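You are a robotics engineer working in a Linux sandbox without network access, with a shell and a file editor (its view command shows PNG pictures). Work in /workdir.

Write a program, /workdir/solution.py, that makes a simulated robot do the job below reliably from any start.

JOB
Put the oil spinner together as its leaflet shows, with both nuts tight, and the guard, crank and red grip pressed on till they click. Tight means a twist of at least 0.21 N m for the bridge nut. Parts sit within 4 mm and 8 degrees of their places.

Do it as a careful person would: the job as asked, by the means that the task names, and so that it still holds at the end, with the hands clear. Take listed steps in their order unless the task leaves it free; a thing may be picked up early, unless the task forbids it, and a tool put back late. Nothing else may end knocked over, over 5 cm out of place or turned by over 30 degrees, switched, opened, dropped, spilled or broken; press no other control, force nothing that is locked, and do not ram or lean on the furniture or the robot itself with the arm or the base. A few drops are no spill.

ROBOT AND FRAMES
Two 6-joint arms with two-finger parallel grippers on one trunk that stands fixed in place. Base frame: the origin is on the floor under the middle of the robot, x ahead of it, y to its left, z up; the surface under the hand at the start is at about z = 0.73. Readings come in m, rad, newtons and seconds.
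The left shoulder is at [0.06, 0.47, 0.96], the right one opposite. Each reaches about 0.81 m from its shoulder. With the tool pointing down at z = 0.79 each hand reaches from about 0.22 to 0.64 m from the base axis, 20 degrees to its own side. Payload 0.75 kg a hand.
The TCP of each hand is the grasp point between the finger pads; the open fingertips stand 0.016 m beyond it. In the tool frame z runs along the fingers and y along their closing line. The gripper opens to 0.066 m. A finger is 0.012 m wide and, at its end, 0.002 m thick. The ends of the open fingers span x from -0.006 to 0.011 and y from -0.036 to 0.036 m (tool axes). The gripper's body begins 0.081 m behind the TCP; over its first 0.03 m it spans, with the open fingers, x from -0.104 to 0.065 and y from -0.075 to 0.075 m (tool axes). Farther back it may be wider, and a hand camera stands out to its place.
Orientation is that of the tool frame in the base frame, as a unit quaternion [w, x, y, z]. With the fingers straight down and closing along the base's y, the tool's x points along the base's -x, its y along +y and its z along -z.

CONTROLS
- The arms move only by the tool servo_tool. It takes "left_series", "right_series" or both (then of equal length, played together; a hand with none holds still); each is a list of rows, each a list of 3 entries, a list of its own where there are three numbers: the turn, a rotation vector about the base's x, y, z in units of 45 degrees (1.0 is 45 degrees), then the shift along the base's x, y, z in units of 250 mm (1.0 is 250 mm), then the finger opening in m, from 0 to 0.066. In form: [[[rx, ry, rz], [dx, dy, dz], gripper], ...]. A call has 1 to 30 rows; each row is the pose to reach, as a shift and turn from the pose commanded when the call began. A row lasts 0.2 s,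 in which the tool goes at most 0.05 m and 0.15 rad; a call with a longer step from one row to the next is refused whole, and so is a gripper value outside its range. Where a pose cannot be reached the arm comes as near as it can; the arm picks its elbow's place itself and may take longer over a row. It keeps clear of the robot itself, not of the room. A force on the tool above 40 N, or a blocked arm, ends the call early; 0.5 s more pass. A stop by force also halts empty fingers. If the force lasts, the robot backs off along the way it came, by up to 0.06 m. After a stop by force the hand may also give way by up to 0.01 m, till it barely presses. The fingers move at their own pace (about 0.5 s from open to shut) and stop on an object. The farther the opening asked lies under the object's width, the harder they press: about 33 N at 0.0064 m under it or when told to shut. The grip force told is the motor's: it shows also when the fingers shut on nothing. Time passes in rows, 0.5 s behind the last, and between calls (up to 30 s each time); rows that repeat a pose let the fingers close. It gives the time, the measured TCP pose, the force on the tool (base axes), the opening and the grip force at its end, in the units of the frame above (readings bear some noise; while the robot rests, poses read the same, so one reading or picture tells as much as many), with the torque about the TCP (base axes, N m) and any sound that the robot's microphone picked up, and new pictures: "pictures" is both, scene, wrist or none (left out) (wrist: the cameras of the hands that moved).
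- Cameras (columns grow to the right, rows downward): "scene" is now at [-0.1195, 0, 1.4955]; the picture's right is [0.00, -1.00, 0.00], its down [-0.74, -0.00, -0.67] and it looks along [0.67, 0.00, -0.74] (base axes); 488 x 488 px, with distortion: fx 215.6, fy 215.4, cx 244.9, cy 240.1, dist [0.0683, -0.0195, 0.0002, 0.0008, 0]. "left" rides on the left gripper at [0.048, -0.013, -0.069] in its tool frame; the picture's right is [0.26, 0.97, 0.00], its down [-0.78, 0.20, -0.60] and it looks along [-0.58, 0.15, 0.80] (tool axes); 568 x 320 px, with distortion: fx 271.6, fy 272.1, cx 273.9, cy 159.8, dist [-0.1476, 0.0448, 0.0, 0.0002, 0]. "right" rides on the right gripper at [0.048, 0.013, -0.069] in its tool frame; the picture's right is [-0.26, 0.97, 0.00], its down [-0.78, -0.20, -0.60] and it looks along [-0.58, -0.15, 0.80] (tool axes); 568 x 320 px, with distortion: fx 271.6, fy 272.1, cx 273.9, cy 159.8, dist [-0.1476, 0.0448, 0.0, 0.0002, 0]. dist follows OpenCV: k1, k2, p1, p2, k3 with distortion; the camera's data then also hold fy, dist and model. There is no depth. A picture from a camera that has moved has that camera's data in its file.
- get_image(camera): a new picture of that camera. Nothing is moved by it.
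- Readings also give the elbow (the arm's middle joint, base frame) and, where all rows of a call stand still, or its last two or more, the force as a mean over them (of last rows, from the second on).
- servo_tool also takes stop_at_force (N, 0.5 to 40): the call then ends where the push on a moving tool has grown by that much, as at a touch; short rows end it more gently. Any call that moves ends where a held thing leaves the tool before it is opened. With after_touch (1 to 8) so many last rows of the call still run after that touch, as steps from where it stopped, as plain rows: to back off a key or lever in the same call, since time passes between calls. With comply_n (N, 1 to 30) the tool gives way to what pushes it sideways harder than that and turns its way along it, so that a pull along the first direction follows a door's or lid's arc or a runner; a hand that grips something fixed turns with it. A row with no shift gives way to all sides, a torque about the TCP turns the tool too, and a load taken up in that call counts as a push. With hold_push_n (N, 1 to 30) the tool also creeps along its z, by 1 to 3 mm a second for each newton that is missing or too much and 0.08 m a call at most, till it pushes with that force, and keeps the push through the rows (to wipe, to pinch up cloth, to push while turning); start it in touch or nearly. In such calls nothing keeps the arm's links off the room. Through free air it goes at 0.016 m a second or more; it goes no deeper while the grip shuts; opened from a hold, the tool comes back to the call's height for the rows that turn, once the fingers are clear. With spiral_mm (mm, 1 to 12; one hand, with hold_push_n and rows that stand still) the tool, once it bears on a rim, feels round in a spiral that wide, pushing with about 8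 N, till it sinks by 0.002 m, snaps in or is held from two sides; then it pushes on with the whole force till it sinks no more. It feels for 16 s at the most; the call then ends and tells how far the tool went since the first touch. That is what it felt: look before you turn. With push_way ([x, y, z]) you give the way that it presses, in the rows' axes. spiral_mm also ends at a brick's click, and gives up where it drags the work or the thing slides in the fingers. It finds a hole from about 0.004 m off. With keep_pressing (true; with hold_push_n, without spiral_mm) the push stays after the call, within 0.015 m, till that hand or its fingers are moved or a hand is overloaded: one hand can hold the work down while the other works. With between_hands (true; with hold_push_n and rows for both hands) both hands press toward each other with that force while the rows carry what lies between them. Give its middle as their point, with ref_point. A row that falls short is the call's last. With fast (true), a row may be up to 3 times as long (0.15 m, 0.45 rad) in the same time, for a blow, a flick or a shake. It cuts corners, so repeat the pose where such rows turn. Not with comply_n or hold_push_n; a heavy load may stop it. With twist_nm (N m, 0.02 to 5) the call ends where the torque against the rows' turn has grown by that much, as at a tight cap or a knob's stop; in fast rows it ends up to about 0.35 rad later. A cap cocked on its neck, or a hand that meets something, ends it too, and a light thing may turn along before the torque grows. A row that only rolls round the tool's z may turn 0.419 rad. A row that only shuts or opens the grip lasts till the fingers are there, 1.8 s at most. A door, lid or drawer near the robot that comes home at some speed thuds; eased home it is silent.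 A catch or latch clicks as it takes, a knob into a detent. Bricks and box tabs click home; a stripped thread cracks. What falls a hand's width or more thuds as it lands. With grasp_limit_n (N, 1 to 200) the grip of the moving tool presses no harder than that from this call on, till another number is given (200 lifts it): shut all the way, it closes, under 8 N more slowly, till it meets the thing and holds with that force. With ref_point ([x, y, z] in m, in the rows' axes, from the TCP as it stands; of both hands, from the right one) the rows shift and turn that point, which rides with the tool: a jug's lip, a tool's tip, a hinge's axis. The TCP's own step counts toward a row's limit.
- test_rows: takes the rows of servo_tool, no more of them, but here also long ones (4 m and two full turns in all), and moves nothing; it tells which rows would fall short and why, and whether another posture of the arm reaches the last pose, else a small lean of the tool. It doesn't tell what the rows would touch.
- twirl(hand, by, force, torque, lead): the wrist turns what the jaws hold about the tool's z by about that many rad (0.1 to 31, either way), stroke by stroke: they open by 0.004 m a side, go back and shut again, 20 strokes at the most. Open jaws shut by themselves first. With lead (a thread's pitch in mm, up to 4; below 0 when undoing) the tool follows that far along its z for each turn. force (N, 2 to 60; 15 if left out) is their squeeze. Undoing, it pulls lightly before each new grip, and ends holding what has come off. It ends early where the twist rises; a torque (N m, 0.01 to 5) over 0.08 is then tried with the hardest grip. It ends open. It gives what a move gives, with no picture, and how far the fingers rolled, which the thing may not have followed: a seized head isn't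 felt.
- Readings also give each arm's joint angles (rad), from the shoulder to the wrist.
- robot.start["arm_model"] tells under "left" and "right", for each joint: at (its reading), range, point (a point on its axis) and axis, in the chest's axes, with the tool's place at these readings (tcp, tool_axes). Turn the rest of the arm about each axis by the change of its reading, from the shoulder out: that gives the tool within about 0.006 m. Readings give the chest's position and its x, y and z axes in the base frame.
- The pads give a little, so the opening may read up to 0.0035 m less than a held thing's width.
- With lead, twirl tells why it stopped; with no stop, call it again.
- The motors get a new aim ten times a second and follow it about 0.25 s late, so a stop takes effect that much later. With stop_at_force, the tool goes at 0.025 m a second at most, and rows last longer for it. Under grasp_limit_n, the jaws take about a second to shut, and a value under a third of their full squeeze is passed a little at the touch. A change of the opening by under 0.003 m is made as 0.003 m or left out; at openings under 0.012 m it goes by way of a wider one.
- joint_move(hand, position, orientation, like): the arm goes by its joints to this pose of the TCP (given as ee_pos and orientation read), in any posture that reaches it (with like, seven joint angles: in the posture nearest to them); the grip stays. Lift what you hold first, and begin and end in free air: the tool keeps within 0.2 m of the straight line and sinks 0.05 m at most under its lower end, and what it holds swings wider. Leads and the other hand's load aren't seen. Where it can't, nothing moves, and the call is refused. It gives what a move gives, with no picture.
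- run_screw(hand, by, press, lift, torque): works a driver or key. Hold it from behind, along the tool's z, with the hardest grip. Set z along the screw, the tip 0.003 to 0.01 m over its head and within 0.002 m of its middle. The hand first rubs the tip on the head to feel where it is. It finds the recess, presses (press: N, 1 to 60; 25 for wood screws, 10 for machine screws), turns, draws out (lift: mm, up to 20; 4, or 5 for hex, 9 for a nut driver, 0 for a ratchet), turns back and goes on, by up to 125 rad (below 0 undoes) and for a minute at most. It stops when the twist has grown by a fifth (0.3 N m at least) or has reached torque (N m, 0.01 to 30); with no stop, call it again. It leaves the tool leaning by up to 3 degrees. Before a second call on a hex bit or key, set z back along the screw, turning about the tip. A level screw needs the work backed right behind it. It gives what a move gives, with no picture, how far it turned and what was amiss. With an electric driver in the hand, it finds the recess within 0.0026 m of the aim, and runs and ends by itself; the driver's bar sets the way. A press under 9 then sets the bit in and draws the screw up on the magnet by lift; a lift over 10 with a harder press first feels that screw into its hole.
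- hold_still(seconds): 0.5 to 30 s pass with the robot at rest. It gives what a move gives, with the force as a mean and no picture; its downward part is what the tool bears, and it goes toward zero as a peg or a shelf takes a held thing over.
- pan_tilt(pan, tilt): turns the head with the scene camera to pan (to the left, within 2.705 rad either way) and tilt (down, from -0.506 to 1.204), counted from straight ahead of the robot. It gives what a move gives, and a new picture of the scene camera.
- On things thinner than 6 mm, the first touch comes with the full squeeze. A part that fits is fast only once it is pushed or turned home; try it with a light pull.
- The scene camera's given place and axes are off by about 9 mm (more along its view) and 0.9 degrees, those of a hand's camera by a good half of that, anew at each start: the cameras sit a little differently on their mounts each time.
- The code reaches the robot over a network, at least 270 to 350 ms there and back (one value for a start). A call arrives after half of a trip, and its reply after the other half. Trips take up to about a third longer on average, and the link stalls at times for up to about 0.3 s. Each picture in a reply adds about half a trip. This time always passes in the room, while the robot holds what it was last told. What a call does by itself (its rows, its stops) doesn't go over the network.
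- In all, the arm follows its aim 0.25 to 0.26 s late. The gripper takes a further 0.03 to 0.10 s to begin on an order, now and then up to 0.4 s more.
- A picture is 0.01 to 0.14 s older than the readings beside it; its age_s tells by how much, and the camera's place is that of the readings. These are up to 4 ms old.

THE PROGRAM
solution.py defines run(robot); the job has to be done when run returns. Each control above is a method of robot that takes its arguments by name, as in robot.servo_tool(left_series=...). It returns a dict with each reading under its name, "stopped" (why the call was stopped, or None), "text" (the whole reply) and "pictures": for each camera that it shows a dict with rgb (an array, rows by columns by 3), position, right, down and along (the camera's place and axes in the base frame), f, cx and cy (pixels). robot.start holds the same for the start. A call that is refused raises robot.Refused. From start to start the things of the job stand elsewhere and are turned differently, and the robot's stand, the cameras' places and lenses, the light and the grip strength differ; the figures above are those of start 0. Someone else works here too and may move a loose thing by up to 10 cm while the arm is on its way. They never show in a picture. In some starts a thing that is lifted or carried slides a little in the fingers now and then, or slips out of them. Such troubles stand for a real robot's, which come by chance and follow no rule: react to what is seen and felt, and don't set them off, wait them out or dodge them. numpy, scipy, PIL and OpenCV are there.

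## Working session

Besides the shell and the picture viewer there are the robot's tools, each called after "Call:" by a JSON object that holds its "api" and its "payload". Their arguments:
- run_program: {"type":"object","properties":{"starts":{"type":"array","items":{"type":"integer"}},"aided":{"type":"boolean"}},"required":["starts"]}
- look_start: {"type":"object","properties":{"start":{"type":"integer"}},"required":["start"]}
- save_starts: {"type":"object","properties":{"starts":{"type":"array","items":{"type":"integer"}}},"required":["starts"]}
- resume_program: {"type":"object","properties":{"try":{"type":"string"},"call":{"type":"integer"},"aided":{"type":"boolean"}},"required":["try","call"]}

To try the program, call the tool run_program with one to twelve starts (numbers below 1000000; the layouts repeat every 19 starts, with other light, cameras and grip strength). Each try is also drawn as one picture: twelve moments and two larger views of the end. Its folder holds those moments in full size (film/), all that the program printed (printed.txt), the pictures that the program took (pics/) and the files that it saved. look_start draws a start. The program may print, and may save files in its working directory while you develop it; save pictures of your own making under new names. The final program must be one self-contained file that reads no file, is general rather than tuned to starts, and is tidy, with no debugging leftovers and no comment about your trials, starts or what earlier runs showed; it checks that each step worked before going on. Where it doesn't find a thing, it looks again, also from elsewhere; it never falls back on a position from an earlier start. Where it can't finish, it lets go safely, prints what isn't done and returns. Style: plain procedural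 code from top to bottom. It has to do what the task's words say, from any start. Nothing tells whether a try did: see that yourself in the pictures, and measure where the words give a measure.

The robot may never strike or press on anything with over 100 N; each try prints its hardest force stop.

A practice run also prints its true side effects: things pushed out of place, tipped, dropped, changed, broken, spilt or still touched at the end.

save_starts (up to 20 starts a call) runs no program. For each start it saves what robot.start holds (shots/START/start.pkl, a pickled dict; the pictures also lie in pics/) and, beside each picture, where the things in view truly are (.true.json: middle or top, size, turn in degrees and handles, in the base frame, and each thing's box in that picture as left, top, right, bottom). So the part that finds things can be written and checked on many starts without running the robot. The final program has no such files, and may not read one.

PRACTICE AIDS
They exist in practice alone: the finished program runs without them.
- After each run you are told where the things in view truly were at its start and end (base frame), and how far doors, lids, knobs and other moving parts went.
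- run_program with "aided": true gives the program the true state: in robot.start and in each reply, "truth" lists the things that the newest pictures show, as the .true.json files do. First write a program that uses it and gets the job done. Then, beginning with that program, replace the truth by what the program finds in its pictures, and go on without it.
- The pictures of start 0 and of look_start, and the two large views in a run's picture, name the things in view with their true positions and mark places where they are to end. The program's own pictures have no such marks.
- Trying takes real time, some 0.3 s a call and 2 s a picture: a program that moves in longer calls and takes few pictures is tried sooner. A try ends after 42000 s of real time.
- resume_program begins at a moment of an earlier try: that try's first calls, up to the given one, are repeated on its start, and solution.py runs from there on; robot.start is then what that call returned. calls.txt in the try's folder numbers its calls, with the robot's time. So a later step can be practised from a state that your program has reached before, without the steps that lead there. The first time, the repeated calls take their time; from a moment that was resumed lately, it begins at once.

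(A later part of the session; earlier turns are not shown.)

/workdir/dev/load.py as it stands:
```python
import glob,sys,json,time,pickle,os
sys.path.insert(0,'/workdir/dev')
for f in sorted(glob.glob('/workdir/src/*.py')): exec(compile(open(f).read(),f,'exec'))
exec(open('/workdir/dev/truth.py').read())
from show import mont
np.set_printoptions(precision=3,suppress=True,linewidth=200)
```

```bash
cd /workdir && cat dev/dry.py && cat src/e_state.py
```

```text
# kinematic dry run of run() on layouts: catches planning failures
exec(open('/workdir/dev/load.py').read())
import resource, traceback
np.set_printoptions(precision=0,suppress=True,linewidth=200)
S={}
def layout_poses(s):
    tr=layout_truth(s); out={}; by=tr['base']['centre'][1]
    for n,t in tr.items():
        if n=='grip' or t['tilt']>100: out[n]=true_pose(n,t)
        elif t['tilt']>5:
            R=about_x(-np.sign(t['centre'][1]-by)*t['tilt']*DEG); out[n]=frame(np.array(t['centre'])-carry(R,MIDDLES[n]))@R
        else:
            out[n]=resting(n,t['centre'],frame(turn=true_pose(n,t)[:3,:3]),BOARD if t['foot_top_z'][0]>.734 else TABLE)
    out['base'][2,3]=BOARD
    return out
class Fake:
    class Refused(Exception): pass
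    def __init__(s):
        s.cmd={h:frame((0.34,SHOULDER[h][1]*.4,1.06),(0,np.pi,0)) for h in HANDS}; s.open={h:WIDE for h in HANDS}; s.t=0; s.n=0; s.start=s.read()
    def read(s):
        r={'stopped':None,'text':''}; s.n+=1; s.t+=0.35
        for h in HANDS:
            q=backward(h,s.cmd[h]); q=q-sag(h,q-sag(h,q)); p=forward(h,q); x,y,z,w=Rotation.from_matrix(p[:3,:3]).as_quat()
            r.update({h+'_joint angles':np.insert(q,2,0),h+'_orientation':[w,x,y,z],h+'_ee_pos':p[:3,3],h+'_opening':s.open[h],h+'_ft_force':[0,0,0],h+'_wrist_torque':[0,0,0]})
        return r
    def servo_tool(s,**k):
        for h in HANDS:
            if h+'_series' in k:
                c=s.cmd[h]; last=c
                for turn,shift,g in k[h+'_series']:
                    p=nudged(c,np.array(shift)*.25,np.array(turn)*45*DEG)
                    if np.linalg.norm(p[:3,3]-last[:3,3])>.05 or np.linalg.norm(rotvec(p@inverse(last)))>.15: say('  REFUSED',np.linalg.norm(p[:3,3]-last[:3,3]),np.linalg.norm(rotvec(p@inverse(last))))
                    last=p; s.t+=.2
                s.cmd[h]=p; s.t+=.5
                s.open[h]=max(g,ARMS[h]['at work'].get('width',0)) if ARMS[h]['at work'] else g
        return s.read()
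    def joint_move(s,hand,position,orientation,like):
        s.cmd[hand]=PARKED[hand]; s.t+=1; return s.read()
FRICTION[:]=0
def say(*a): _print(*a,flush=True)
_print=print
def print(*a): say('  PRINT',*a,[f.name for f in traceback.extract_tb(sys.exc_info()[2])][1:] if sys.exc_info()[2] else '')
def hand_view(hand): ROOM['robot'].t+=.6; return {'hand':hand}
def scene_view(): return {}
def fit_mount(*a): pass
def observe(views,names,*a):
    n=names[0]
    if n in ROOM['fast'] and THINGS[n]['on']=='base': THINGS[n]['pose'][2,3]=KIT[n]['seat'][2]*MM
    return True
def spot(name,*a): return [(0.9,S['true'][name])]
def recognise(name,views,guess): lay_down(name,guess); return .9
_st=swing_to
def swing_to(st,sw,last,push=0,**k):
    _st(st,sw,last,push,**k); return .4*(push>0 and height_of(st['name'])<163.65)
def observe_turn(*a): pass
def place_near_base(solid,views,guesses):
    if solid is WORK_BOARD: return pose_of('base')@frame((-.075,0,0))
    t=[t for t in json.load(open(f"/workdir/shots/{S['s']}/pics/000_scene.true.json"))['things'] if t['name']=='spinner leaflet']
    if not t: return pose_of('base')@frame((.125,0,0))
    t=t[0]
    return frame((t['centre'][0]-.0925,t['centre'][1],BOARD),UP*(t['yaw']+90)*DEG)
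def press_home(name,hands,point):
    if point is not PAD: ROOM['fast'].add(name)
def weigh(views,names): return {'edges':1}
def desc(st):
    T=st['tool']; q=st['postures'][0]
    gp=hand_gaps(st['hand'],q,fingers(st['opening'])+HAND_BODY,obstacles(None,st['name']))
    return f"[az{bearing_of(T[:3,2])/DEG:.0f} t{np.arccos(min(1,-T[2,2]))/DEG:.0f} b{st['postures'][:,2].min()-BEND:.2f} g{gp[0]/MM:.0f}/{gp[1]/MM:.0f}]"
_pm=plan_move
def plan_move(name,*a):
    t=time.time(); a,b=_pm(name,*a); h=carry(inverse(a['pose'])@a['tool'],PAD)/MM
    tilt=max(np.arccos(min(1,-x['tool'][2,2]))/DEG for x in (a,b))
    if V or not b['seat'] or tilt>52 and b['seat']: say(f"  {name} {time.time()-t:.0f}s {a['hand'][0].upper()} h{np.hypot(*h[:2]):.0f},{h[2]:.0f}",desc(a),desc(b),'seat' if b['seat'] else f"via{b['pose'][2,2]:.0f} {b['pose'][:2,3]/MM}")
    return a,b
_ps=plan_swing
def plan_swing(st):
    r=_ps(st); S['k']=0; S['sw'].append((len(r)-1)*7.5); return r
_pv=plan_viewpoint
def plan_viewpoint(hand,target,distance,slope,heading=None):
    q=_pv(hand,target,distance,slope,heading); who=[f.name for f in traceback.extract_stack()[-4:-1] if f.name not in('look_at','<listcomp>')][-1]
    if q is None: say('  NOVIEW',who,hand,target/MM)
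    else:
        eye=(pose_at(hand,q)@ARMS[hand]['mount'])[:3,3]; d=np.linalg.norm(eye-target)
        if d>1.8*distance and who not in('survey',) or heading==0: say(f'  far view {who} {holding(OTHER[hand]) or ""} {hand} {d:.2f}/{distance:.2f} slope {np.arcsin((eye-target)[2]/d)/DEG:.0f}/{slope/DEG:.0f} az {bearing_of(target-eye)/DEG:.0f}')
    return q
_rp=rim_pose
def rim_pose(hand):
    t=_rp(hand); S['sw'].append(f"x{carry(t,FINGER_EDGE)[0]/MM:.0f}l{np.arccos(-t[2,2])/DEG:.0f}"); return t
def inspect(name,views):
    if name=='bearing': THINGS[name]['pose'][2,3]=KIT[name]['seat'][2]*MM
    return True
_pt=plan_touch
def plan_touch(name,hand,*a):
    c,t=_pt(name,hand,*a)
    if name!='guard': S['sw'].append(f"{name[0]}{hand[0]}{c:.1f}"+(f"l{np.arccos(-t[2,2])/DEG:.0f}" if t is not None else ''))
    return c,t
V='-v' in sys.argv
if __name__=='__main__':
  for s in [int(a) for a in sys.argv[1:] if a!='-v']:
    THINGS.clear(); S['s']=s; S['true']=layout_poses(s); S['sw']=[]; say('layout',s,S['true']['base'][:2,3]/MM); t=time.time(); r=Fake()
    for n in KIT:
        if n not in S['true']: say('  missing',n); S['true'][n]=resting(n,S['true']['base'][:2,3]+(-.1,-.33),np.eye(4))
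    run(r)
    say(f"  swings {S['sw']} sim {r.t:.0f}s calls {r.n} cpu {time.time()-t:.0f}s mem {resource.getrusage(0).ru_maxrss//1000}")


# ---------------------------------------------------------------- the arms and what is known of the room

SHOULDER = {'left': np.array([0.06, 0.47, 0.96]), 'right': np.array([0.06, -0.47, 0.96])}
MIRROR = {'left': np.array([-1, 1, 1, -1, 1, -1.0]), 'right': np.ones(6)}
UPPER_ARM, FOREARM, HAND_LENGTH, BEND = 0.3059, 0.3, 0.1997, 0.196
LOWEST = np.array([-3.054, -1.815, 0.035, -3.054, -1.8326, -3.054])
HIGHEST = np.array([3.054, 1.2217, 3.1067, 3.054, 2.199, 3.054])

# How far an arm's readings may be off: joint offsets, shift of the arm, fixed error of the tool,
# error of the tool that changes with the posture, sag of the shoulder.
ARM_SCATTER = np.r_[np.array([1.2, 0.6, 0.6, 3, 2, 3]) * DEG, [4 * MM] * 3, [0.7 * MM] * 3, [0.3 * DEG] * 3,
                    [0.5 * MM] * 3, [0.15 * DEG] * 3, 0.7 * DEG]

# All errors and places form one estimate with one covariance; SLOTS tells whose rows are which.
SLOTS = {**{hand: np.arange(22) + 22 * k for k, hand in enumerate(HANDS)},
         **{name: np.arange(6) + 44 + 6 * k for k, name in enumerate(KIT)}}
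COVARIANCE = np.zeros((44 + 6 * len(KIT),) * 2)
ARMS = {}       # hand -> readings, errors, camera mount and last command
THINGS = {}     # name -> 'on' (table, base or a hand) and 'pose' (in the frame of that)
ROOM = {}       # the robot, the board, the places to keep out of, the part whose turn it is and those that are fast


def forearm_pose(hand, joints):
    q = joints * MIRROR[hand]
    return frame(SHOULDER[hand], UP * q[0]) @ about_y(q[1] + BEND) @ frame(UP * UPPER_ARM, (0, q[2] - BEND, 0))


def forward(hand, joints):
    q = joints * MIRROR[hand]
    return (forearm_pose(hand, joints) @ frame(UP * FOREARM, UP * q[3]) @ about_y(q[4])
            @ frame(UP * HAND_LENGTH, UP * q[5]))


def backward(hand, poses):
    """The joints, elbow up and wrist bent forward, for one pose or many; the arm is straight where it is too far."""
    x, y, z = np.moveaxis(poses[..., :3, 3] - poses[..., :3, 2] * HAND_LENGTH - SHOULDER[hand], -1, 0)
    bend = np.arccos(np.clip((x * x + y * y + z * z - UPPER_ARM ** 2 - FOREARM ** 2) / (2 * UPPER_ARM * FOREARM), -1, 1))
    lean = np.arctan2(np.hypot(x, y), z) - np.arctan2(FOREARM * np.sin(bend), UPPER_ARM + FOREARM * np.cos(bend))
    waist = np.arctan2(y, x)
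    a, b = waist[..., None], (lean + bend)[..., None]
    ahead = np.cos(a) * poses[..., 0, :3] + np.sin(a) * poses[..., 1, :3]
    aside = np.cos(a) * poses[..., 1, :3] - np.sin(a) * poses[..., 0, :3]
    under = np.cos(b) * ahead - np.sin(b) * poses[..., 2, :3]
    along_arm = np.sin(b) * ahead + np.cos(b) * poses[..., 2, :3]
    return MIRROR[hand] * np.stack([waist, lean - BEND, bend + BEND, np.arctan2(aside[..., 2], under[..., 2]),
                                    np.arccos(np.clip(along_arm[..., 2], -1, 1)),
                                    np.arctan2(along_arm[..., 1], -along_arm[..., 0])], -1)


def joint_errors(errors, joints):
    stretch = 0.5 * (np.sin(joints[..., 1:2] + BEND) + np.sin(joints[..., 1:2] + joints[..., 2:3])) - 0.5
    return errors[:6] + stretch * (0, errors[21], 0, 0, 0, 0)


def tool_error(errors):
    return frame(errors[9:12] + errors[15:18], errors[12:15] + errors[18:21])


def tool_pose(hand, arm=None, change=0):
    """Where the tool truly is at the arm's readings."""
    arm, errors = arm or ARMS[hand], ARMS[hand]['errors'] + change
    return (frame(errors[6:9]) @ forward(hand, arm['joints'] + joint_errors(errors, arm['joints']))
            @ arm['rest'] @ tool_error(errors))


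def joints_for(hand, pose):
    """The readings at which the tool truly has this pose."""
    errors = ARMS[hand]['errors']
    joints = backward(hand, frame(-errors[6:9]) @ pose @ inverse(tool_error(errors)))
    return joints - joint_errors(errors, joints)


def pose_at(hand, joints):
    return tool_pose(hand, {'joints': joints, 'rest': np.eye(4)})


def take_readings(reply):
    if ROOM['part'] in CLICKING and any(sound in str(reply.get('heard')) for sound in ('snap', 'click')):
        ROOM['fast'].add(ROOM['part'])
    for hand, arm in ARMS.items():
        if hand + '_joint angles' in reply:
            w, x, y, z = reply[hand + '_orientation']
            read = frame(reply[hand + '_ee_pos'], Rotation.from_quat([x, y, z, w]).as_matrix())
            arm['joints'] = np.delete(np.array(reply[hand + '_joint angles']), 2)
            arm['rest'] = inverse(forward(hand, arm['joints'])) @ read
            arm['opening'] = reply[hand + '_opening']
            arm['force'] = np.array(reply.get(hand + '_mean force', reply[hand + '_ft_force']))
            arm['torque'] = np.array(reply[hand + '_wrist_torque'])
    return reply


def holding(hand):
    return next((name for name, thing in THINGS.items() if thing['on'] == hand), None)


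def things_on(support):
    return [name for name, thing in THINGS.items() if thing['on'] == support]


def varied(name, change):
    """A thing's pose on its support, shifted and turned (about the pads, its foot or its middle)."""
    thing = THINGS[name]
    pivot = PAD if thing['on'] in HANDS else carry(thing['pose'], MIDDLES[name] * (thing['on'] == 'table'))
    return nudged(thing['pose'], change[SLOTS[name][:3]], change[SLOTS[name][3:]], pivot)


def pose_of(name, tools=None, change=np.zeros(len(COVARIANCE))):
    support = THINGS[name]['on']
    if support in HANDS:
        return (tools[support] if tools else tool_pose(support)) @ varied(name, change)
    return (pose_of('base', tools, change) if support == 'base' else np.eye(4)) @ varied(name, change)


def middle_of(name):
    return carry(pose_of(name), MIDDLES[name])


def doubt(name, shift, turn, spin=np.zeros(3)):
    """Allows for a thing to have moved by so many mm and degrees along and about its support's axes, and one more."""
    rows = SLOTS[name]
    COVARIANCE[rows, rows] += np.r_[np.ones(3) * shift * MM, np.ones(3) * turn * DEG] ** 2 + 1e-12
    COVARIANCE[np.ix_(rows[3:], rows[3:])] += np.outer(spin, spin) * DEG ** 2


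def believe(name, support, pose, shift, turn):
    THINGS[name] = {'on': support, 'pose': pose}
    COVARIANCE[SLOTS[name]] = COVARIANCE[:, SLOTS[name]] = 0
    doubt(name, shift, turn)


def hand_view(hand):
    """A new picture of a hand's camera, with the readings that go with it and the hand's own fingers masked."""
    view = new_view(take_readings(ROOM['robot'].get_image(camera=hand))['pictures'][hand])
    view.update(hand=hand, arms={each: dict(ARMS[each]) for each in HANDS})
    mask_fingers(view)
    return view


def scene_view():
    picture = ROOM['robot'].get_image(camera='scene')['pictures']['scene']
    left, _, right = np.linalg.svd(np.stack([picture['right'], picture['down'], picture['along']], 1))
    return {**new_view(picture), 'pose': frame(picture['position'], left @ right)}


def forget_postures(view):
    """Lets what was learnt of the tools' passing errors fade by how far the arms have moved since."""
    for hand, arm in ARMS.items():
        joints, rows = view['arms'][hand]['joints'], SLOTS[hand][15:21]
        keep = np.exp(-np.abs(joints - arm['seen at']) @ (2, 2, 2, 1, 1, 0.5) - 0.02)
        COVARIANCE[rows] *= keep
        COVARIANCE[:, rows] *= keep
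        COVARIANCE[rows, rows] += (1 - keep ** 2) * ARM_SCATTER[15:21] ** 2
        arm['errors'][15:21] *= keep
        arm['seen at'] = joints


def mask_fingers(view):
    covered = np.zeros(view['open'].shape, np.uint8)
    for solid in fingers(view['arms'][view['hand']]['opening']):
        corners = carry(inverse(ARMS[view['hand']]['mount']), solid['points'])
        slices = np.linspace(corners[:4], corners[4:], 5)
        for pair in np.concatenate([slices[:-1], slices[1:]], 1):
            if pair[:, 2].min() > 0.01:
                cv2.fillConvexPoly(covered, cv2.convexHull(project(view, pair).astype(np.int32)), 1)
    view['open'] = cv2.dilate(covered, np.ones((7, 7), np.uint8)) == 0


def camera_pose(view):
    if 'hand' not in view:
        return view['pose']
    return tool_pose(view['hand'], view['arms'][view['hand']]) @ ARMS[view['hand']]['mount']


def in_line(eye, name, other):
    """Whether the other thing may hide some of the named one."""
    a, b = middle_of(name) - eye, middle_of(other) - eye
    far, near = np.linalg.norm(a), np.linalg.norm(b)
    return (near - SIZES[other] < far + SIZES[name]
            and np.linalg.norm(a / far - b / near) < 1.2 * (SIZES[name] / far + SIZES[other] / near))


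def weigh(views, names):
    """Fits the named things and the arms' errors to hand pictures, and tells how well the first fits; changes nothing."""
    entries, rows = [], [SLOTS[name] for name in names]
    for k, view in enumerate(views):
        eye, other = camera_pose(view)[:3, 3], OTHER[view['hand']]
        entries += [(k, name, KIT[name]['model'], float(name in names)) for name in THINGS
                    if any(in_line(eye, wanted, name) for wanted in names)]
        at_work = np.linalg.norm(tool_pose(other, view['arms'][other])[:3, 3] - eye) < 0.3
        entries += [(k, other, fingers(view['arms'][other]['opening']) + HAND_BODY, 0.5)] * int(at_work)
        rows += [SLOTS[view['hand']]] + [SLOTS[other]] * int(at_work or holding(other) in names)
    rows = np.unique(np.concatenate(rows))
    root = np.linalg.cholesky(COVARIANCE[np.ix_(rows, rows)])
    basis = np.linalg.solve(root, COVARIANCE[rows]).T

    def poses_of(x):
        change = basis @ x
        tools = [{hand: tool_pose(hand, view['arms'][hand], change[SLOTS[hand]]) for hand in HANDS} for view in views]
        eyes = [inverse(both[view['hand']] @ ARMS[view['hand']]['mount']) for both, view in zip(tools, views)]
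        return [eyes[k] @ (tools[k][name] if name in HANDS else pose_of(name, tools[k], change))
                for k, name, _, _ in entries]

    x, covariance, marks = fit([(views[k], model, weight) for k, _, model, weight in entries], poses_of, len(rows))
    amount, edge, colour = marks[[entry[1] == names[0] for entry in entries]].sum(0)
    return {'change': basis @ x, 'learnt': basis @ (np.eye(len(x)) - covariance) @ basis.T,
            'edges': edge / (amount + 6), 'colour': colour / (amount + 1e-9), 'surprise': x @ x}


def merit(trial):
    return trial['edges'] - 0.003 * trial['surprise']


def adopt(trial):
    for hand in HANDS:
        ARMS[hand]['errors'] = ARMS[hand]['errors'] + trial['change'][SLOTS[hand]]
    for name in THINGS:
        THINGS[name]['pose'] = varied(name, trial['change'])
    COVARIANCE[:] -= trial['learnt']


def observe(views, names, least=0.5, jump=None):
    """Learns from the pictures if they show the first of the named things about where it is thought to be.

    It may also have made a jump of so many mm and degrees, if that suits the pictures clearly better.
    """
    forget_postures(views[-1])
    trial, steady = weigh(views, names), COVARIANCE.copy()
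    if jump and merit(trial) < 0.84:
        doubt(names[0], *jump)
        jumped = weigh(views, names)
        if merit(jumped) > max(merit(trial) + 0.04, 0.58):
            trial = jumped
        else:
            COVARIANCE[:] = steady
    if merit(trial) >= least:
        adopt(trial)
    for view in views:
        view['maps'].clear()
    return merit(trial) >= least


def observe_turn(views, name, span):
    """Finds within a span of degrees how a part is turned, from the spout or arm that stands out from its hub."""
    model, turns = KIT[name]['model'], np.arange(-span, span + 1)
    key = [solid for solid in model if 'points' in solid or solid['at'].any()]
    suited, amount = np.zeros(len(turns)), np.full(len(turns), 15.0)
    for view in views:
        eye, other = inverse(camera_pose(view)), OTHER[view['hand']]
        items = [(view, key, 1), (view, model[:1], 0), (view, fingers(view['arms'][other]['opening']) + HAND_BODY, 0)]
        for k, turn in enumerate(turns):
            pose = eye @ pose_of(name) @ about_z(turn * DEG)
            edges = visible_edges(items, [pose, pose, eye @ tool_pose(other, view['arms'][other])], 1.5)[0]
            suited[k] += suitability(view, edges, np.zeros((6, 1)), 1)[0]
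            amount[k] += edges['weight'].sum()
    scores = suited / amount + 0.04 * (turns == 0)
    if scores.max() > 0.27:
        THINGS[name]['pose'] = THINGS[name]['pose'] @ about_z(turns[scores.argmax()] * DEG)
    doubt(name, 0, 0, THINGS[name]['pose'][:3, 2] * 1.5)
```

```bash
cd /workdir && cat src/c_kit.py && cat src/g_motion.py && cat src/j_run.py
```

```text
# ---------------------------------------------------------------- the kit and the hand

BOARD, TABLE = 0.738, 0.730
POST = 88.3
NUT = {'gates': (178,), 'loose': 171.3, 'turns': 0, 'holds': [(0, 0, 11, 29, 0), (0, 0, 13, 29, 0.6), (0, 0, 15, 29, 1.5)],
       'model': [tube('black', 4.25, 14.6, 4.5, 14.8, bevel=1.2), tube('black', 4.25, 9, 0, 4.5),
                 tube('yellow', 4.25, 8.75, 14.8, 15)]}

# In the leaflet's order, all in mm. seat: the part's place on the base, from the foot of the spindle.
# gates: heights at which it meets a guide on its way down (the base, unless guides names others).
# turns: in how many ways it looks the same when turned about its axis (0: in any). holds: where the pads
# can take it (back, aside, up), its width there and how much worse that is than the best hold.
# loose: its height before it is fastened. top: the face that the fingertips can press, and their opening for that.
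KIT = {
    'base': {'seat': (0, 0, 0), 'turns': 1, 'model': [
        block('green', (-123.4, 74.5, -104.5, 104.5), 3.5, 10.4), tube('green', 0, 44.7, 11, 44, bevel=1.4),
        tube('grey', 0, 4.85, 44, 112.7, bevel=2), tube('black', 17.5, 21.2, 11.3, 15, -96.2),
        *[tube('grey', 0, 6.9, 11, 151.6, 0, y) for y in (POST, -POST)],
        *[tube('grey', 0, 3.7, 151.6, 178, 0, y, bevel=1.5) for y in (POST, -POST)],
        *[tube('grey', 0, 2.5, 11, 58.5, -73.4, y, bevel=1.2) for y in (10.7, -10.7)]]},
    'cup': {'seat': (-96.3, 0, 12), 'gates': (50, 18), 'turns': 0, 'holds': [(0, 0, 20, 35, 0)], 'model': [
        lathe('yellow', [(0, 0), (15.9, 0), (17.6, 27), (14.5, 27), (14.5, 3), (0, 3)])]},
    'pan': {'seat': (0, 0, 44), 'gates': (113, 59), 'turns': 1,
            'holds': [(0, 0, 14, 21.6, 0), (0, 0, 16, 21.6, 0.8), (0, 66.2, 16, 3, 3), (0, -66.2, 16, 3, 3)], 'model': [
        lathe('grey', [(10.8, 0), (67.7, 0), (67.7, 28), (64.8, 28), (64.8, 3), (10.8, 3)]),
        tube('grey', 5.4, 10.8, 0, 14.3),
        *[block('grey', (-93.6, -67, *span), 0, top) for *span, top in ((-6.8, -5, 9.9), (-5, 5, 3), (5, 6.8, 9.9))]]},
    'bush': {'seat': (0, 0, 58.3), 'gates': (113,), 'turns': 0, 'holds': [(0, 0, 11, 26, 0), (0, 0, 13, 26, 0.6)],
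             'model': [tube('white', 5.45, 13, 0.3, 13.9)]},
    'basket': {'seat': (0, 0, 72.3), 'gates': (113,), 'turns': 0,
               'holds': [(0, 0, 75, 11.8, 0), (0, 0, 90, 11.8, 0.6)], 'model': [
        lathe('grey', [(0, 0), (53.3, 0), (54, 48.6), (51.6, 48.6), (51.6, 3), (0, 3)]),
        tube('grey', 0, 10, 3, 46), tube('grey', 0, 5.9, 46, 118, bevel=1.5)]},
    'guard': {'seat': (0, 0, 65), 'gates': (121, 72), 'guides': ('pan',), 'turns': 0,
              'holds': [(0, side, up, 2.1, 0.3 * (up - 57)) for side in (66.4, -66.4) for up in (57, 60)], 'model': [
        lathe('orange', [(69, 0), (72.7, 0), (72.7, 11.6), (65.3, 11.6), (65.3, 7.4), (69, 7.4)]),
        tube('grey', 65.3, 67.4, 11.6, 66, kind='clear')]},
    'lid': {'seat': (0, 0, 124.1), 'gates': (190,), 'guides': ('basket',), 'turns': 0,
            'holds': [(0, 0, 21, 33.8, 0)], 'model': [
        lathe('orange', [(16.9, 0), (63, 0), (63, 6.5), (67.6, 6.5), (67.6, 9.7), (16.9, 9.7)]),
        tube('orange', 7.4, 16.9, 0, 24)]},
    'bridge': {'seat': (0, 0, 151.6), 'gates': (190, 178), 'turns': 2,
               'holds': [(back, 0, up, 33.8, (back / 40) ** 2 + 0.2 * (up - 11) ** 2)
                         for back in (0, 25, 45, 60) for up in (11, 13, 14.5)], 'model': [
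        block('green', (-16.9, 16.9, -103.5, 103.5), 0.3, 11.7),
        *[tube('green', r, r + 3, 0, 12, 0, y, kind='hole') for r, y in ((10.5, 0), (4.8, POST), (4.8, -POST))]]},
    'right nut': {'seat': (0, -POST, 163.6), **NUT},
    'left nut': {'seat': (0, POST, 163.6), **NUT},
    'bearing': {'seat': (0, 0, 150.8), 'gates': (190,), 'guides': ('basket', 'bridge'), 'turns': 0,
                'loose': 185, 'top': (20.8, 19), 'lying': 100,
                'holds': [(0, 0, 17, 30, 0), (0, 0, 13, 30, 1), (0, 0, 10.5, 30, 1.5), (3, 0, 17, 30, 2), (-3, 0, 17, 30, 2)],
                'model': [
        lathe('yellow', [(6.55, 0), (8.6, 0), (9.7, 1.5), (9.7, 12.8), (15, 12.8), (15, 20.8), (6.55, 20.8)])]},
    'crank': {'seat': (0, 0, 178.2), 'gates': (190,), 'guides': ('basket',), 'turns': 1, 'loose': 182, 'top': (19.5, 8),
              'holds': [(0, 0, 13, 27.6, 0), (0, 0, 21, 27.6, 1.5)], 'model': [
        tube('black', 0, 13.8, 0, 19.5, bevel=1), block('black', (9, 59.3, -9.8, 9.8), 1.5, 11),
        tube('grey', 0, 3.9, 11, 28, 48.7, bevel=1.2)]},
    'grip': {'seat': (48.7, 0, 190.2), 'gates': (206,), 'guides': ('crank',), 'turns': 0, 'loose': 198, 'top': (33, 6),
             'lying': 85, 'holds': [(0, 0, 26, 24.2, 0), (0, 0, 8, 20, 2.5)], 'model': [
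        lathe('red', [(0, 0), (9, 0), (10, 1.2), (10.01, 17.3), (12.15, 24.4), (11.95, 30), (8.6, 33), (0, 33)])]},
}
PARTS = list(KIT)[1:]
NUTS = ('right nut', 'left nut')
CLICKING = ('guard', 'crank', 'grip')
FASTENED = CLICKING + NUTS + ('bearing',)
SMALL = ('cup', 'bush', 'bearing', 'grip') + NUTS
CLOUDS = {name: surface(KIT[name]['model']) for name in KIT}
MIDDLES = {name: (cloud.min(0) + cloud.max(0)) / 2 for name, cloud in CLOUDS.items()}
GRASPS = {}
SIZES = {name: np.linalg.norm(cloud - MIDDLES[name], axis=1).max() for name, cloud in CLOUDS.items()}

# The hand in its tool frame. A finger's sections: z, x from and to, y from and to (outward from the pad).
PAD = np.array([3.2, 0, 8.5]) * MM
FINGERTIP = np.array([3.5, 0, 15.3]) * MM
FINGER_CORNER = np.array([8, 0, 15.3]) * MM
FINGER_EDGE = np.array([10.9, 0, 3.3]) * MM
WIDE = 0.066
FINGER = [(15.3, -1.5, 8.5, 0, 1.8), (-22, -14.5, 16, 3.6, 17.9), (-48, -26, 28, 4, 26), (-79, -26, 26, 4, 26)]
HAND_BODY = [block('black', (-22, 21, -75, 75), -110, -79), block('black', (-39, 22, -26, 26), -165, -88),
             block('black', (20, 65, -23, 23), -91, -68), block('black', (-105, -39, -27, 27), -140, -93),
             block('black', (-36, 36, -36, 36), -230, -150)]
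FOREARM_BODY = [block('black', (-32, 32, -32, 32), 0, 300)]
ROBOT_CLOUD = surface([block('black', (90, 174, -600, 600), 790, 834)]
                      + [tube('black', 0, 75, 833, 990, 60, y) for y in (470, -470)], 12 * MM)

# The board under the base, the leaflet behind it, and the room that is left to the other kits beside the board.
WORK_BOARD = block('grey', (-165, 165, -430, 430), -8, 0)
LEAFLET = block('white', (0, 2, -210, 210), -7, 257, (86, 88, -210, 210))
LEAFLET_CLOUD = surface([block('white', (-5, 192, -214, 214), -8, 262, (81, 95, -214, 214))], 12 * MM)
OTHER_KITS = surface([block('white', (25, 250, -580, -508), -8, 62), block('white', (70, 250, -800, -580), -8, 175)],
                     12 * MM)


def fingers(opening, pieces=3):
    """The two fingers as blocks, from the tips upward."""
    solids = []
    for low, high in zip(FINGER[1:pieces + 1], FINGER):
        for side in (1, -1):
            bottom, top = [(x0, x1, *sorted(side * (opening / 2 / MM + y) for y in span))
                           for _, x0, x1, *span in (low, high)]
            solids.append(block('black', bottom, low[0], high[0], top, BLOCK_EDGES[4:] if high[0] > 0 else []))
    return solids


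HAND_CORNERS = np.concatenate([solid['points'] for solid in fingers(0) + HAND_BODY])


# ---------------------------------------------------------------- moving the soft arms

FRICTION = np.array([2, 12, 6, 2, 2, 2]) * 0.001        # rad by which a turning joint trails its command
STIFFNESS = np.array([150, 250, 235, 72, 70, 25.0])     # N m per rad
TRUST = np.array([0.25, 0.4, 0.35, 0.15, 0.15, 0.15])    # share of a small miss that is put down to the command
PARKED = {hand: frame((0.3, SHOULDER[hand][1] * 1.1, 1.08), (0, 170 * DEG, 0)) for hand in HANDS}


def jacobian(hand, joints):
    """The tool's shift and turn for each joint's turn."""
    pose = forward(hand, joints)
    moved = [forward(hand, joints + step) for step in np.eye(6) * 1e-5]
    return np.array([np.r_[m[:3, 3] - pose[:3, 3], rotvec(m[:3, :3] @ pose[:3, :3].T)] for m in moved]).T / 1e-5


def sag(hand, joints):
    """How far the joints' commands lie from where the arm's weight lets them rest."""
    slopes, pose = jacobian(hand, joints), forward(hand, joints)
    tipping = np.cross(slopes[3:].T, pose[:3, 2])[:, 2]
    return np.r_[0, 0.04 * (slopes[2, 1] - HAND_LENGTH * tipping[1]), -0.008, 0.009 * tipping[3:]]


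def send(hand, aims, rest=2, opening=None, **options):
    """Sets the fingers, plays joint commands as rows of the tool, and lets the arm come to rest on the last."""
    arm, reply = ARMS[hand], None
    if opening is not None:
        arm['grip'], aims = opening, [arm['aim']] + aims
    aims = aims + aims[-1:] * rest
    for first in range(0, len(aims), 30):
        start, rows = forward(hand, arm['aim']), []
        for aim in aims[first:first + 30]:
            arm['aim'] = np.clip(aim, np.r_[LOWEST[:2], BEND + 0.1, LOWEST[3:]] + 0.01, HIGHEST - 0.01)
            pose = forward(hand, arm['aim'])
            rows.append([list(rotvec(pose[:3, :3] @ start[:3, :3].T) / (45 * DEG)),
                         list((pose[:3, 3] - start[:3, 3]) / 0.25), float(np.clip(arm['grip'], 0, WIDE))])
        reply = take_readings(ROOM['robot'].servo_tool(**{hand + '_series': rows}, **options))
        if reply['stopped'] or any('out of reach' in key for key in reply):
            arm['aim'] = arm['joints'] + sag(hand, arm['joints'])
            arm['width'] = np.inf if 'left the tool' in reply['text'] else arm['width']
            raise RuntimeError(f"the {hand} arm stopped short: {reply['stopped'] or 'out of reach'}")
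    return reply


def travel(hand, goal, opening=None):
    """Takes the hand through free air to a posture, slowly near both ends. The fingers narrow before, or widen after."""
    arm = ARMS[hand]
    expect(goal is not None, f'the {hand} hand has nowhere to go')
    if opening is not None and opening < arm['grip']:
        set_grip(hand, opening)
    arm['goal'], route = goal, plan_route(hand, goal)
    expect(route, f'the {hand} hand has no free way')
    fine = np.array([arm['joints']] + [joints for a, b in zip([arm['joints']] + route, route)
                                       for joints in between(hand, a, b, 4 * MM) + [b] * 3 * (b is not goal)])
    fastest, k, aims = 6 if holding(hand) else 7, 0, []
    while k < len(fine) - 1:
        ahead = k + int(np.clip(min(2 + k / 2, (len(fine) - k) / 2), 1, fastest))
        aims.append(fine[ahead] + sag(hand, fine[ahead]) + FRICTION * np.tanh((fine[ahead] - fine[k]) / 0.003))
        k = ahead
    send(hand, [aim for a, b in zip([arm['aim']] + aims, aims) for aim in between(hand, a, b, 38 * MM)])
    arm['aim'] = arm['aim'] - 0.6 * (goal - arm['joints'])
    if opening is not None and opening > arm['grip']:
        set_grip(hand, opening)


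def parked(hand):
    return np.abs(ARMS[hand]['joints'] - backward(hand, PARKED[hand])).max() < 0.06


def park(hand):
    """Takes the hand out of the way; a move by the joints then sets its command to a known pose."""
    joints = backward(hand, PARKED[hand])
    if 'base' in THINGS and not parked(hand):
        travel(hand, joints)
    x, y, z, w = Rotation.from_matrix(PARKED[hand][:3, :3]).as_quat()
    take_readings(ROOM['robot'].joint_move(hand=hand, position=list(PARKED[hand][:3, 3]), orientation=[w, x, y, z],
                                           like=list(np.insert(joints, 2, 0))))
    ARMS[hand]['aim'] = joints


def steer(hand, pose, push=0.0, point=PAD, free=True):
    """One straight move to a pose near by."""
    start = tool_pose(hand)
    shift, turn = pose[:3, 3] - start[:3, 3], rotvec(pose @ inverse(start))
    shares = np.linspace(0, 1, int(max(np.linalg.norm(shift), 0.08 * np.linalg.norm(turn)) / (5 * MM)) + 2)
    follow(hand, [nudged(start, shift * share, turn * share) for share in shares[1:]], push, point, free)


def follow(hand, poses, push=0.0, point=PAD, free=True, **options):
    """Takes the tool through poses; each joint is led by its play, and bent for a downward push at a point.

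    Commands are only given as steps, so what the joints then lack tells where the command truly stands;
    the more surely if the hand is in free air.
    """
    arm, start = ARMS[hand], tool_pose(hand)
    path = joints_for(hand, np.array([start] + poses))
    path += arm['joints'] - path[0]
    leads = FRICTION * np.clip(np.diff(path, axis=0) / 0.0015, -1, 1)
    wrench = -push * np.r_[UP, np.cross(start[:3, :3] @ point, UP)]
    aims = [joints + lead + sag(hand, joints) + jacobian(hand, joints).T @ wrench / STIFFNESS
            for joints, lead in list(zip(path, np.r_[leads[:1], leads]))[len(poses) == 1:]]
    send(hand, [aim for a, b in zip([arm['aim']] + aims, aims) for aim in between(hand, a, b, 38 * MM)], 1, **options)
    lack = np.clip(path[-2], path[-1] + leads[-1] - FRICTION, path[-1] + leads[-1] + FRICTION) - arm['joints']
    if free and not push:
        expect(abs(arm['force'][2]) < 15, f'the {hand} hand is held up')
        arm['aim'] = arm['aim'] - lack * (TRUST + (0.85 - TRUST) * ramp(np.abs(lack).max(), 0.006, 0.025))
    elif not push:
        arm['aim'] = arm['aim'] - 0.6 * TRUST * lack / max(np.abs(lack).max() / 0.008, 1)


def miss(hand, pose, point):
    """By how much a point that rides with the tool is off, and by what angle the tool is."""
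    now = tool_pose(hand)
    return carry(now, point) - carry(pose, point), np.linalg.norm(rotvec(now @ inverse(pose)))


def settle(hand, pose, tolerance=0.8 * MM, point=PAD, free=True):
    for count in range(10 if free else 5):
        shift, turn = miss(hand, pose, point)
        if max(np.hypot(*shift[:2]), abs(shift[2]) / 2, turn * 0.07) < tolerance * (1 + 0.1 * count):
            return
        steer(hand, pose, free=free)


def glide(hand, pose, step=20 * MM):
    """Goes straight to a pose near by, making up after each step for what the joints trailed."""
    start = tool_pose(hand)
    shift, turn = pose[:3, 3] - start[:3, 3], rotvec(pose @ inverse(start))
    count = int(max(np.linalg.norm(shift), 0.08 * np.linalg.norm(turn)) / step) + 1
    for share in np.arange(1, count + 1) / count:
        steer(hand, nudged(start, shift * share, turn * share))


def feed(hand, pose, point=PAD, slack=0.0, most=9, way=1):
    """Goes straight down (or up) to a pose till it is there or held back by so many newtons; returns what is left.

    Within slack the hand is left to follow a guide sideways.
    """
    push, step, shift = 0, 3 * MM, miss(hand, pose, point)[0]
    for _ in range(50):
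        if way * shift[2] < 0.6 * MM or push > most or ARMS[hand]['force'][2] > 32:
            break
        aside = unit(shift[:2]) * min(np.hypot(*shift[:2]), slack)
        drop = min(step, way * shift[2] + 0.3 * MM)
        steer(hand, frame((*aside, shift[2] - way * drop)) @ pose, way * push, point, False)
        before, shift = shift[2], miss(hand, pose, point)[0]
        went = way * (before - shift[2]) > 0.35 * drop + 0.1 * MM * push
        push, step = (max(push - 3, 0), min(step + 1 * MM, 7 * MM)) if went else (push + 3, 2 * MM)
    return way * shift[2]


def set_grip(hand, opening, **options):
    send(hand, [], 2, opening, **options)


def ease(hand):
    """Takes the push out of the arm, so that it stays where it is when it comes free."""
    arm = ARMS[hand]
    send(hand, between(hand, arm['aim'], arm['joints'] + sag(hand, arm['joints']), 8 * MM), 1)


# ---------------------------------------------------------------- the job

def leave_off():
    """Puts down what is still held, and takes both hands away."""
    for hand in HANDS:
        try:
            if holding(hand):
                recover(holding(hand))
            free_hands()
            park(hand)
        except Exception as error:
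            print(f'while leaving off: {error}')


def run(robot):
    done = []
    try:
        wake_up(robot)
        install('grip', to_seat=False)  # lying on its side, it could roll off the table
        for name in PARTS:
            install(name)
            done.append(name)
        expect(inspect('bridge', view_base('bridge')), 'the spinner is not to be seen')
        done = [name for name in done if in_seat(name)]
    except Exception as error:
        print(f'giving up: {error}')
    leave_off()
    missing = [name for name in PARTS if name not in done]
    print('not done: ' + ', '.join(missing) if missing else 'the spinner is put together')
```

```bash
cd /workdir && cat src/h_find.py
```

```text
# ---------------------------------------------------------------- finding things

def spot(name, views, middle, span, count=4):
    """Scores and poses on the table within a span of a place, best first, in which the pictures seem to show a thing."""
    cell, side = 4 * MM, 15
    offsets = (np.indices((side, side)).reshape(2, -1) - side // 2) * cell
    yaws = np.arange(0, 360 / max(KIT[name]['turns'], 1), {'base': 15, 'bridge': 7.5, 'crank': 20}.get(name, 360)) * DEG
    xs, ys = np.arange(0.2, 0.86, side * cell), np.arange(-0.69, 0.72, side * cell)
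    scores = np.zeros((min(len(views), 4), len(yaws), len(xs), side, len(ys), side), np.float32)
    colour = COLOURS.index(KIT[name]['model'][0]['colour'])
    eyes = [inverse(camera_pose(view)) for view in views]
    for i, j in np.ndindex(len(xs), len(ys)):
        if (np.abs((xs[i], ys[j]) - middle[:2]) > span).any():
            continue
        probes = [carry(eye, np.c_[offsets.T + (xs[i], ys[j]), np.full(side * side, BOARD + 10 * MM)]) for eye in eyes]
        probes = [points[in_sight(view, points)] for view, points in zip(views, probes)]
        for rank, k in enumerate(np.argsort([-np.sum(1 / np.linalg.norm(points, axis=1)) for points in probes])[:4]):
            u, v = project(views[k], probes[k]).astype(int).T
            moves = np.r_[eyes[k][:3, :2] @ offsets, np.zeros((3, side * side))]
            for n, yaw in enumerate(yaws if views[k]['colours'][colour, v, u].sum() > 200 or name == 'guard' else ()):
                pose = eyes[k] @ resting(name, (xs[i], ys[j]), about_z(yaw))
                edges = visible_edges([(views[k], KIT[name]['model'], 1)], [pose], 5)[0]
                expected = SIZES[name] * views[k]['focal'][0] / np.linalg.norm(pose[:3, 3])
                scores[rank, n, i, :, j] = (suitability(views[k], edges, moves, 3).reshape(side, side)
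                                            / max(edges['weight'].sum(), 0.8 * expected))
    scores = maximum_filter(scores.reshape(len(scores), len(yaws), len(xs) * side, -1), (1, 1, 2, 2))
    scores = np.sort(scores, 0)[-2:].mean(0)
    best = scores.max(0)
    grid = np.moveaxis(np.indices(best.shape), 0, -1) * cell + (xs[0], ys[0]) + offsets[:, 0]
    for other in set(things_on('table')) - {name}:
        taken = cKDTree(carry(pose_of(other), CLOUDS[other])[:, :2])
        best[taken.query(grid, distance_upper_bound=9 * MM)[0] < np.inf] = 0
    found = []
    while len(found) < count and best.max() > 0.15:
        i, j = np.unravel_index(best.argmax(), best.shape)
        found.append((best[i, j], resting(name, grid[i, j], about_z(yaws[scores[:, i, j].argmax()]))))
        best[np.linalg.norm(grid - grid[i, j], axis=-1) < 25 * MM] = 0
    return found


def ways_to_lie(name, guess):
    """Poses in which a thing may lie near a guess, the likeliest first, each with its scatter in mm and degrees."""
    place, yaw = carry(guess, MIDDLES[name]), bearing_of(guess[:3, 0])
    for turn in range(0, 360, 15 if name == 'pan' else 360):
        yield resting(name, place, about_z(yaw)) @ about_z(turn * DEG), (6, 6, 0.4), (0.3, 0.3, 8)
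    if name in SMALL + ('crank',):
        yield resting(name, place, about_z(yaw), TABLE), (6, 6, 0.4), (0.3, 0.3, 8)
    if name == 'crank':
        yield resting(name, place, about_z(yaw)), (6, 6, 3), 10
    for tilt, count in ((180, 1), (35, 6), (80, 8), (140, 6)) if name in SMALL else ():
        for heading in np.arange(count) * 2 * np.pi / count:
            yield resting(name, place, about_z(heading) @ about_y(tilt * DEG), TABLE + 3 * MM), (6, 6, 4), 18


def recognise(name, views, guess):
    """Fits a thing in each way that it may lie near the guess, keeps the best and returns its score."""
    best = (-1, guess)
    for pose, shift, turn in ways_to_lie(name, guess):
        believe(name, 'table', pose, shift, turn)
        trial = weigh(views, [name])
        score = trial['edges'] * min(1, 0.4 + trial['colour'])
        if score > best[0] + 0.01 * (name in SMALL):
            best = (score, varied(name, trial['change']))
        if best[0] > 0.8 and name != 'pan':
            break
    lay_down(name, best[1])
    return best[0]


def lay_down(name, pose, shift=2):
    """Notes a thing as lying on the table, and as lying flat if it nearly does."""
    if name == 'bush' and pose[2, 2] < 0:  # it is the same either way up
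        pose = nudged(pose, turn=pose[:3, 0] * np.pi, pivot=carry(pose, MIDDLES[name]))
    axis = UP * np.sign(pose[2, 2])
    if abs(pose[2, 2]) > np.cos(8 * DEG):
        pose = nudged(pose, turn=turn_onto(pose[:3, 2], axis), pivot=carry(pose, MIDDLES[name]))
        foot = carry(pose, CLOUDS[name])[:, 2].min() if axis[2] < 0 else pose[2, 3]
        floor = BOARD if foot > (BOARD + TABLE) / 2 else TABLE
        believe(name, 'table', raised(pose, floor - foot), (shift, shift, 0.3), (0.3, 0.3, shift))
    else:
        believe(name, 'table', pose, shift, 4)


def look_at(hand, target, distance, slope, heading=None):
    travel(hand, plan_viewpoint(hand, np.array(target), distance, slope * DEG, heading), WIDE)
    return hand_view(hand)


def nearer_hand(place):
    return 'left' if place[1] > 0 else 'right'


def fit_mount(hand, views):
    """Finds how the camera sits on the hand from the fingers that it sees."""
    def mount(x):
        return nudged(ARMS[hand]['mount'], x[:3] * 4 * MM, x[3:] * 0.3 * DEG)
    items = [({**view, 'open': view['open'] | True}, fingers(view['arms'][hand]['opening'], 1), 1) for view in views]
    ARMS[hand]['mount'] = mount(fit(items, lambda x: [inverse(mount(x))] * len(views), 6)[0])
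    for view in views:
        mask_fingers(view)


def calibrate(hand):
    """Learns an arm's errors from pictures of the base from several sides; returns these pictures."""
    target = carry(pose_of('base'), (-0.025, 0, 0.05))
    heading, side = bearing_of(target - SHOULDER[hand]), np.sign(SHOULDER[hand][1])
    views = [look_at(hand, target, distance, slope, heading + side * aside * DEG) for distance, slope, aside in
             ((0.4, 50, 10), (0.34, 45, 40), (0.34, 70, 30), (0.34, 60, -35), (0.36, 40, -20), (0.45, 30, 5))]
    fit_mount(hand, views[:4])
    seen = [observe([view], ['base'], 0.5) for view in views]
    seen = [done or observe([view], ['base'], 0.5) for done, view in zip(seen, views)]
    expect(sum(seen) >= 4, f'the {hand} camera does not make out the base')
    return views


def survey(hand, slope, ahead=0):
    """Pictures from above of one hand's half of the table, beside the base or farther ahead."""
    make_room(hand)
    place, side = pose_of('base')[:3, 3], np.sign(SHOULDER[hand][1])
    return [look_at(hand, place + (x + ahead, side * y, 0), 0.33, slope)
            for x, y in ((-0.15, 0.15), (0.03, 0.24), (0.06, 0.43), (-0.12, 0.42))]


def place_near_base(solid, views, guesses):
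    """The pose of the board or the leaflet, fitted from the best of some guesses (mm from the spindle)."""
    eyes, fits = np.array([inverse(camera_pose(view)) for view in views]), []
    for guess in guesses:
        def pose(x):
            return pose_of('base') @ frame(np.r_[guess + x[:2] * (8, 14), 0] * MM, UP * x[2] * 3 * DEG)
        x, _, marks = fit([(view, [solid], 1) for view in views], lambda x: eyes @ pose(x), 3)
        fits.append((marks[:, 1].sum() / (marks[:, 0].sum() + 6), pose(x)))
    return max(fits, key=lambda each: each[0])[1]


def keep_out(leaflet_poses):
    ROOM['keep out'] = [OTHER_KITS + pose_of('base')[:3, 3]] + [carry(pose, LEAFLET_CLOUD) for pose in leaflet_poses]


def find(name, views, middle, span):
    """Looks closely at the places where the pictures seem to show a part, till it is made out at one of them."""
    THINGS.pop(name, None)
    tried = []
    for _, guess in spot(name, views, middle, span):
        place = carry(guess, MIDDLES[name])
        hand = nearer_hand(place)
        make_room(hand)
        heading, distance = bearing_of(place - SHOULDER[hand]), 0.11 + 1.3 * SIZES[name]
        close = [look_at(hand, place, distance, slope, heading + aside * DEG) for slope, aside in ((65, -25), (45, 25))]
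        tried.append((recognise(name, close, guess), THINGS.pop(name)['pose'], close))
        if tried[-1][0] > (0.7 if tried[:-1] else 0.6):
            break
    score, pose, close = max(tried, key=lambda each: each[0], default=(0, None, None))
    if score > 0.55:
        lay_down(name, pose)
        for view in close:
            observe([view], [name])
    return score > 0.55


def search(name, near=None, views=()):
    """Finds a part: in the pictures given or near a place, and failing that in new pictures of the whole table."""
    middle, span = pose_of('base')[:3, 3] - (0.04, 0, 0), (0.27, 0.58)
    if near is not None:
        hand, place = nearer_hand(near), np.r_[near[:2], BOARD]
        THINGS.pop(name, None)
        make_room(hand)
        heading = bearing_of(place - SHOULDER[hand])
        if find(name, [look_at(hand, place, 0.33, 65, heading + aside * DEG) for aside in (-30, 30)], place, 0.15):
            return
    elif views and find(name, views, middle, span):
        return
    for slope, ahead in ((75, 0), (50, 0.22), (50, 0)):
        if find(name, [view for hand in HANDS for view in survey(hand, slope, ahead)], middle + (ahead, 0, 0), span):
            return
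    raise RuntimeError(f'the {name} is not to be seen')


def make_room(hand):
    """Parks the other hand unless it is well on its own side."""
    other = OTHER[hand]
    if tool_pose(other)[1, 3] * np.sign(SHOULDER[other][1]) < 0.3:
        park(other)


def wake_up(robot):
    """Parks the hands, finds the base, learns the arms' errors and finds the parts."""
    ROOM.update({'robot': robot, 'keep out': [], 'board': np.eye(4), 'headroom': 0.14, 'part': None, 'fast': set()})
    for hand in HANDS:
        side = np.sign(SHOULDER[hand][1])
        ahead = unit(np.array([-0.578, side * 0.153, 0.8015]))
        right = unit(np.cross(ahead, UP))
        mount = frame((0.0478, -side * 0.0127, -0.0695), np.stack([right, np.cross(ahead, right), ahead], 1))
        ARMS[hand] = {'errors': np.zeros(22), 'mount': mount, 'grip': WIDE, 'width': np.inf, 'seen at': np.zeros(6),
                      'claims': [], 'troubles': [], 'at work': None}
        COVARIANCE[SLOTS[hand], SLOTS[hand]] = ARM_SCATTER ** 2
    take_readings(robot.start)
    for hand in HANDS:
        park(hand)
    guesses = spot('base', [scene_view()], np.array([0.5, 0]), (0.25, 0.35))
    expect(guesses, 'the base is not to be seen')
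    believe('base', 'table', raised(guesses[0][1], BOARD - guesses[0][1][2, 3]), (20, 20, 0.1), (0.05, 0.05, 6))
    views = []
    for hand in HANDS:
        make_room(hand)
        views += calibrate(hand)
        keep_out([pose_of('base') @ frame((125 * MM, y * MM, 0)) for y in (-70, 70)])
        views += survey(hand, 65)
    ROOM['board'] = place_near_base(WORK_BOARD, views, [(-75, 0)])
    keep_out([place_near_base(LEAFLET, views, [(133, y) for y in range(-90, 91, 30)])])
    for name in ('lid', 'basket', 'bridge', 'guard', 'pan'):
        search(name, views=views)
    ROOM['headroom'] = 0
    for name in ('cup', 'bearing', 'bush', 'crank', 'grip') + NUTS:
        search(name, views=views)
```

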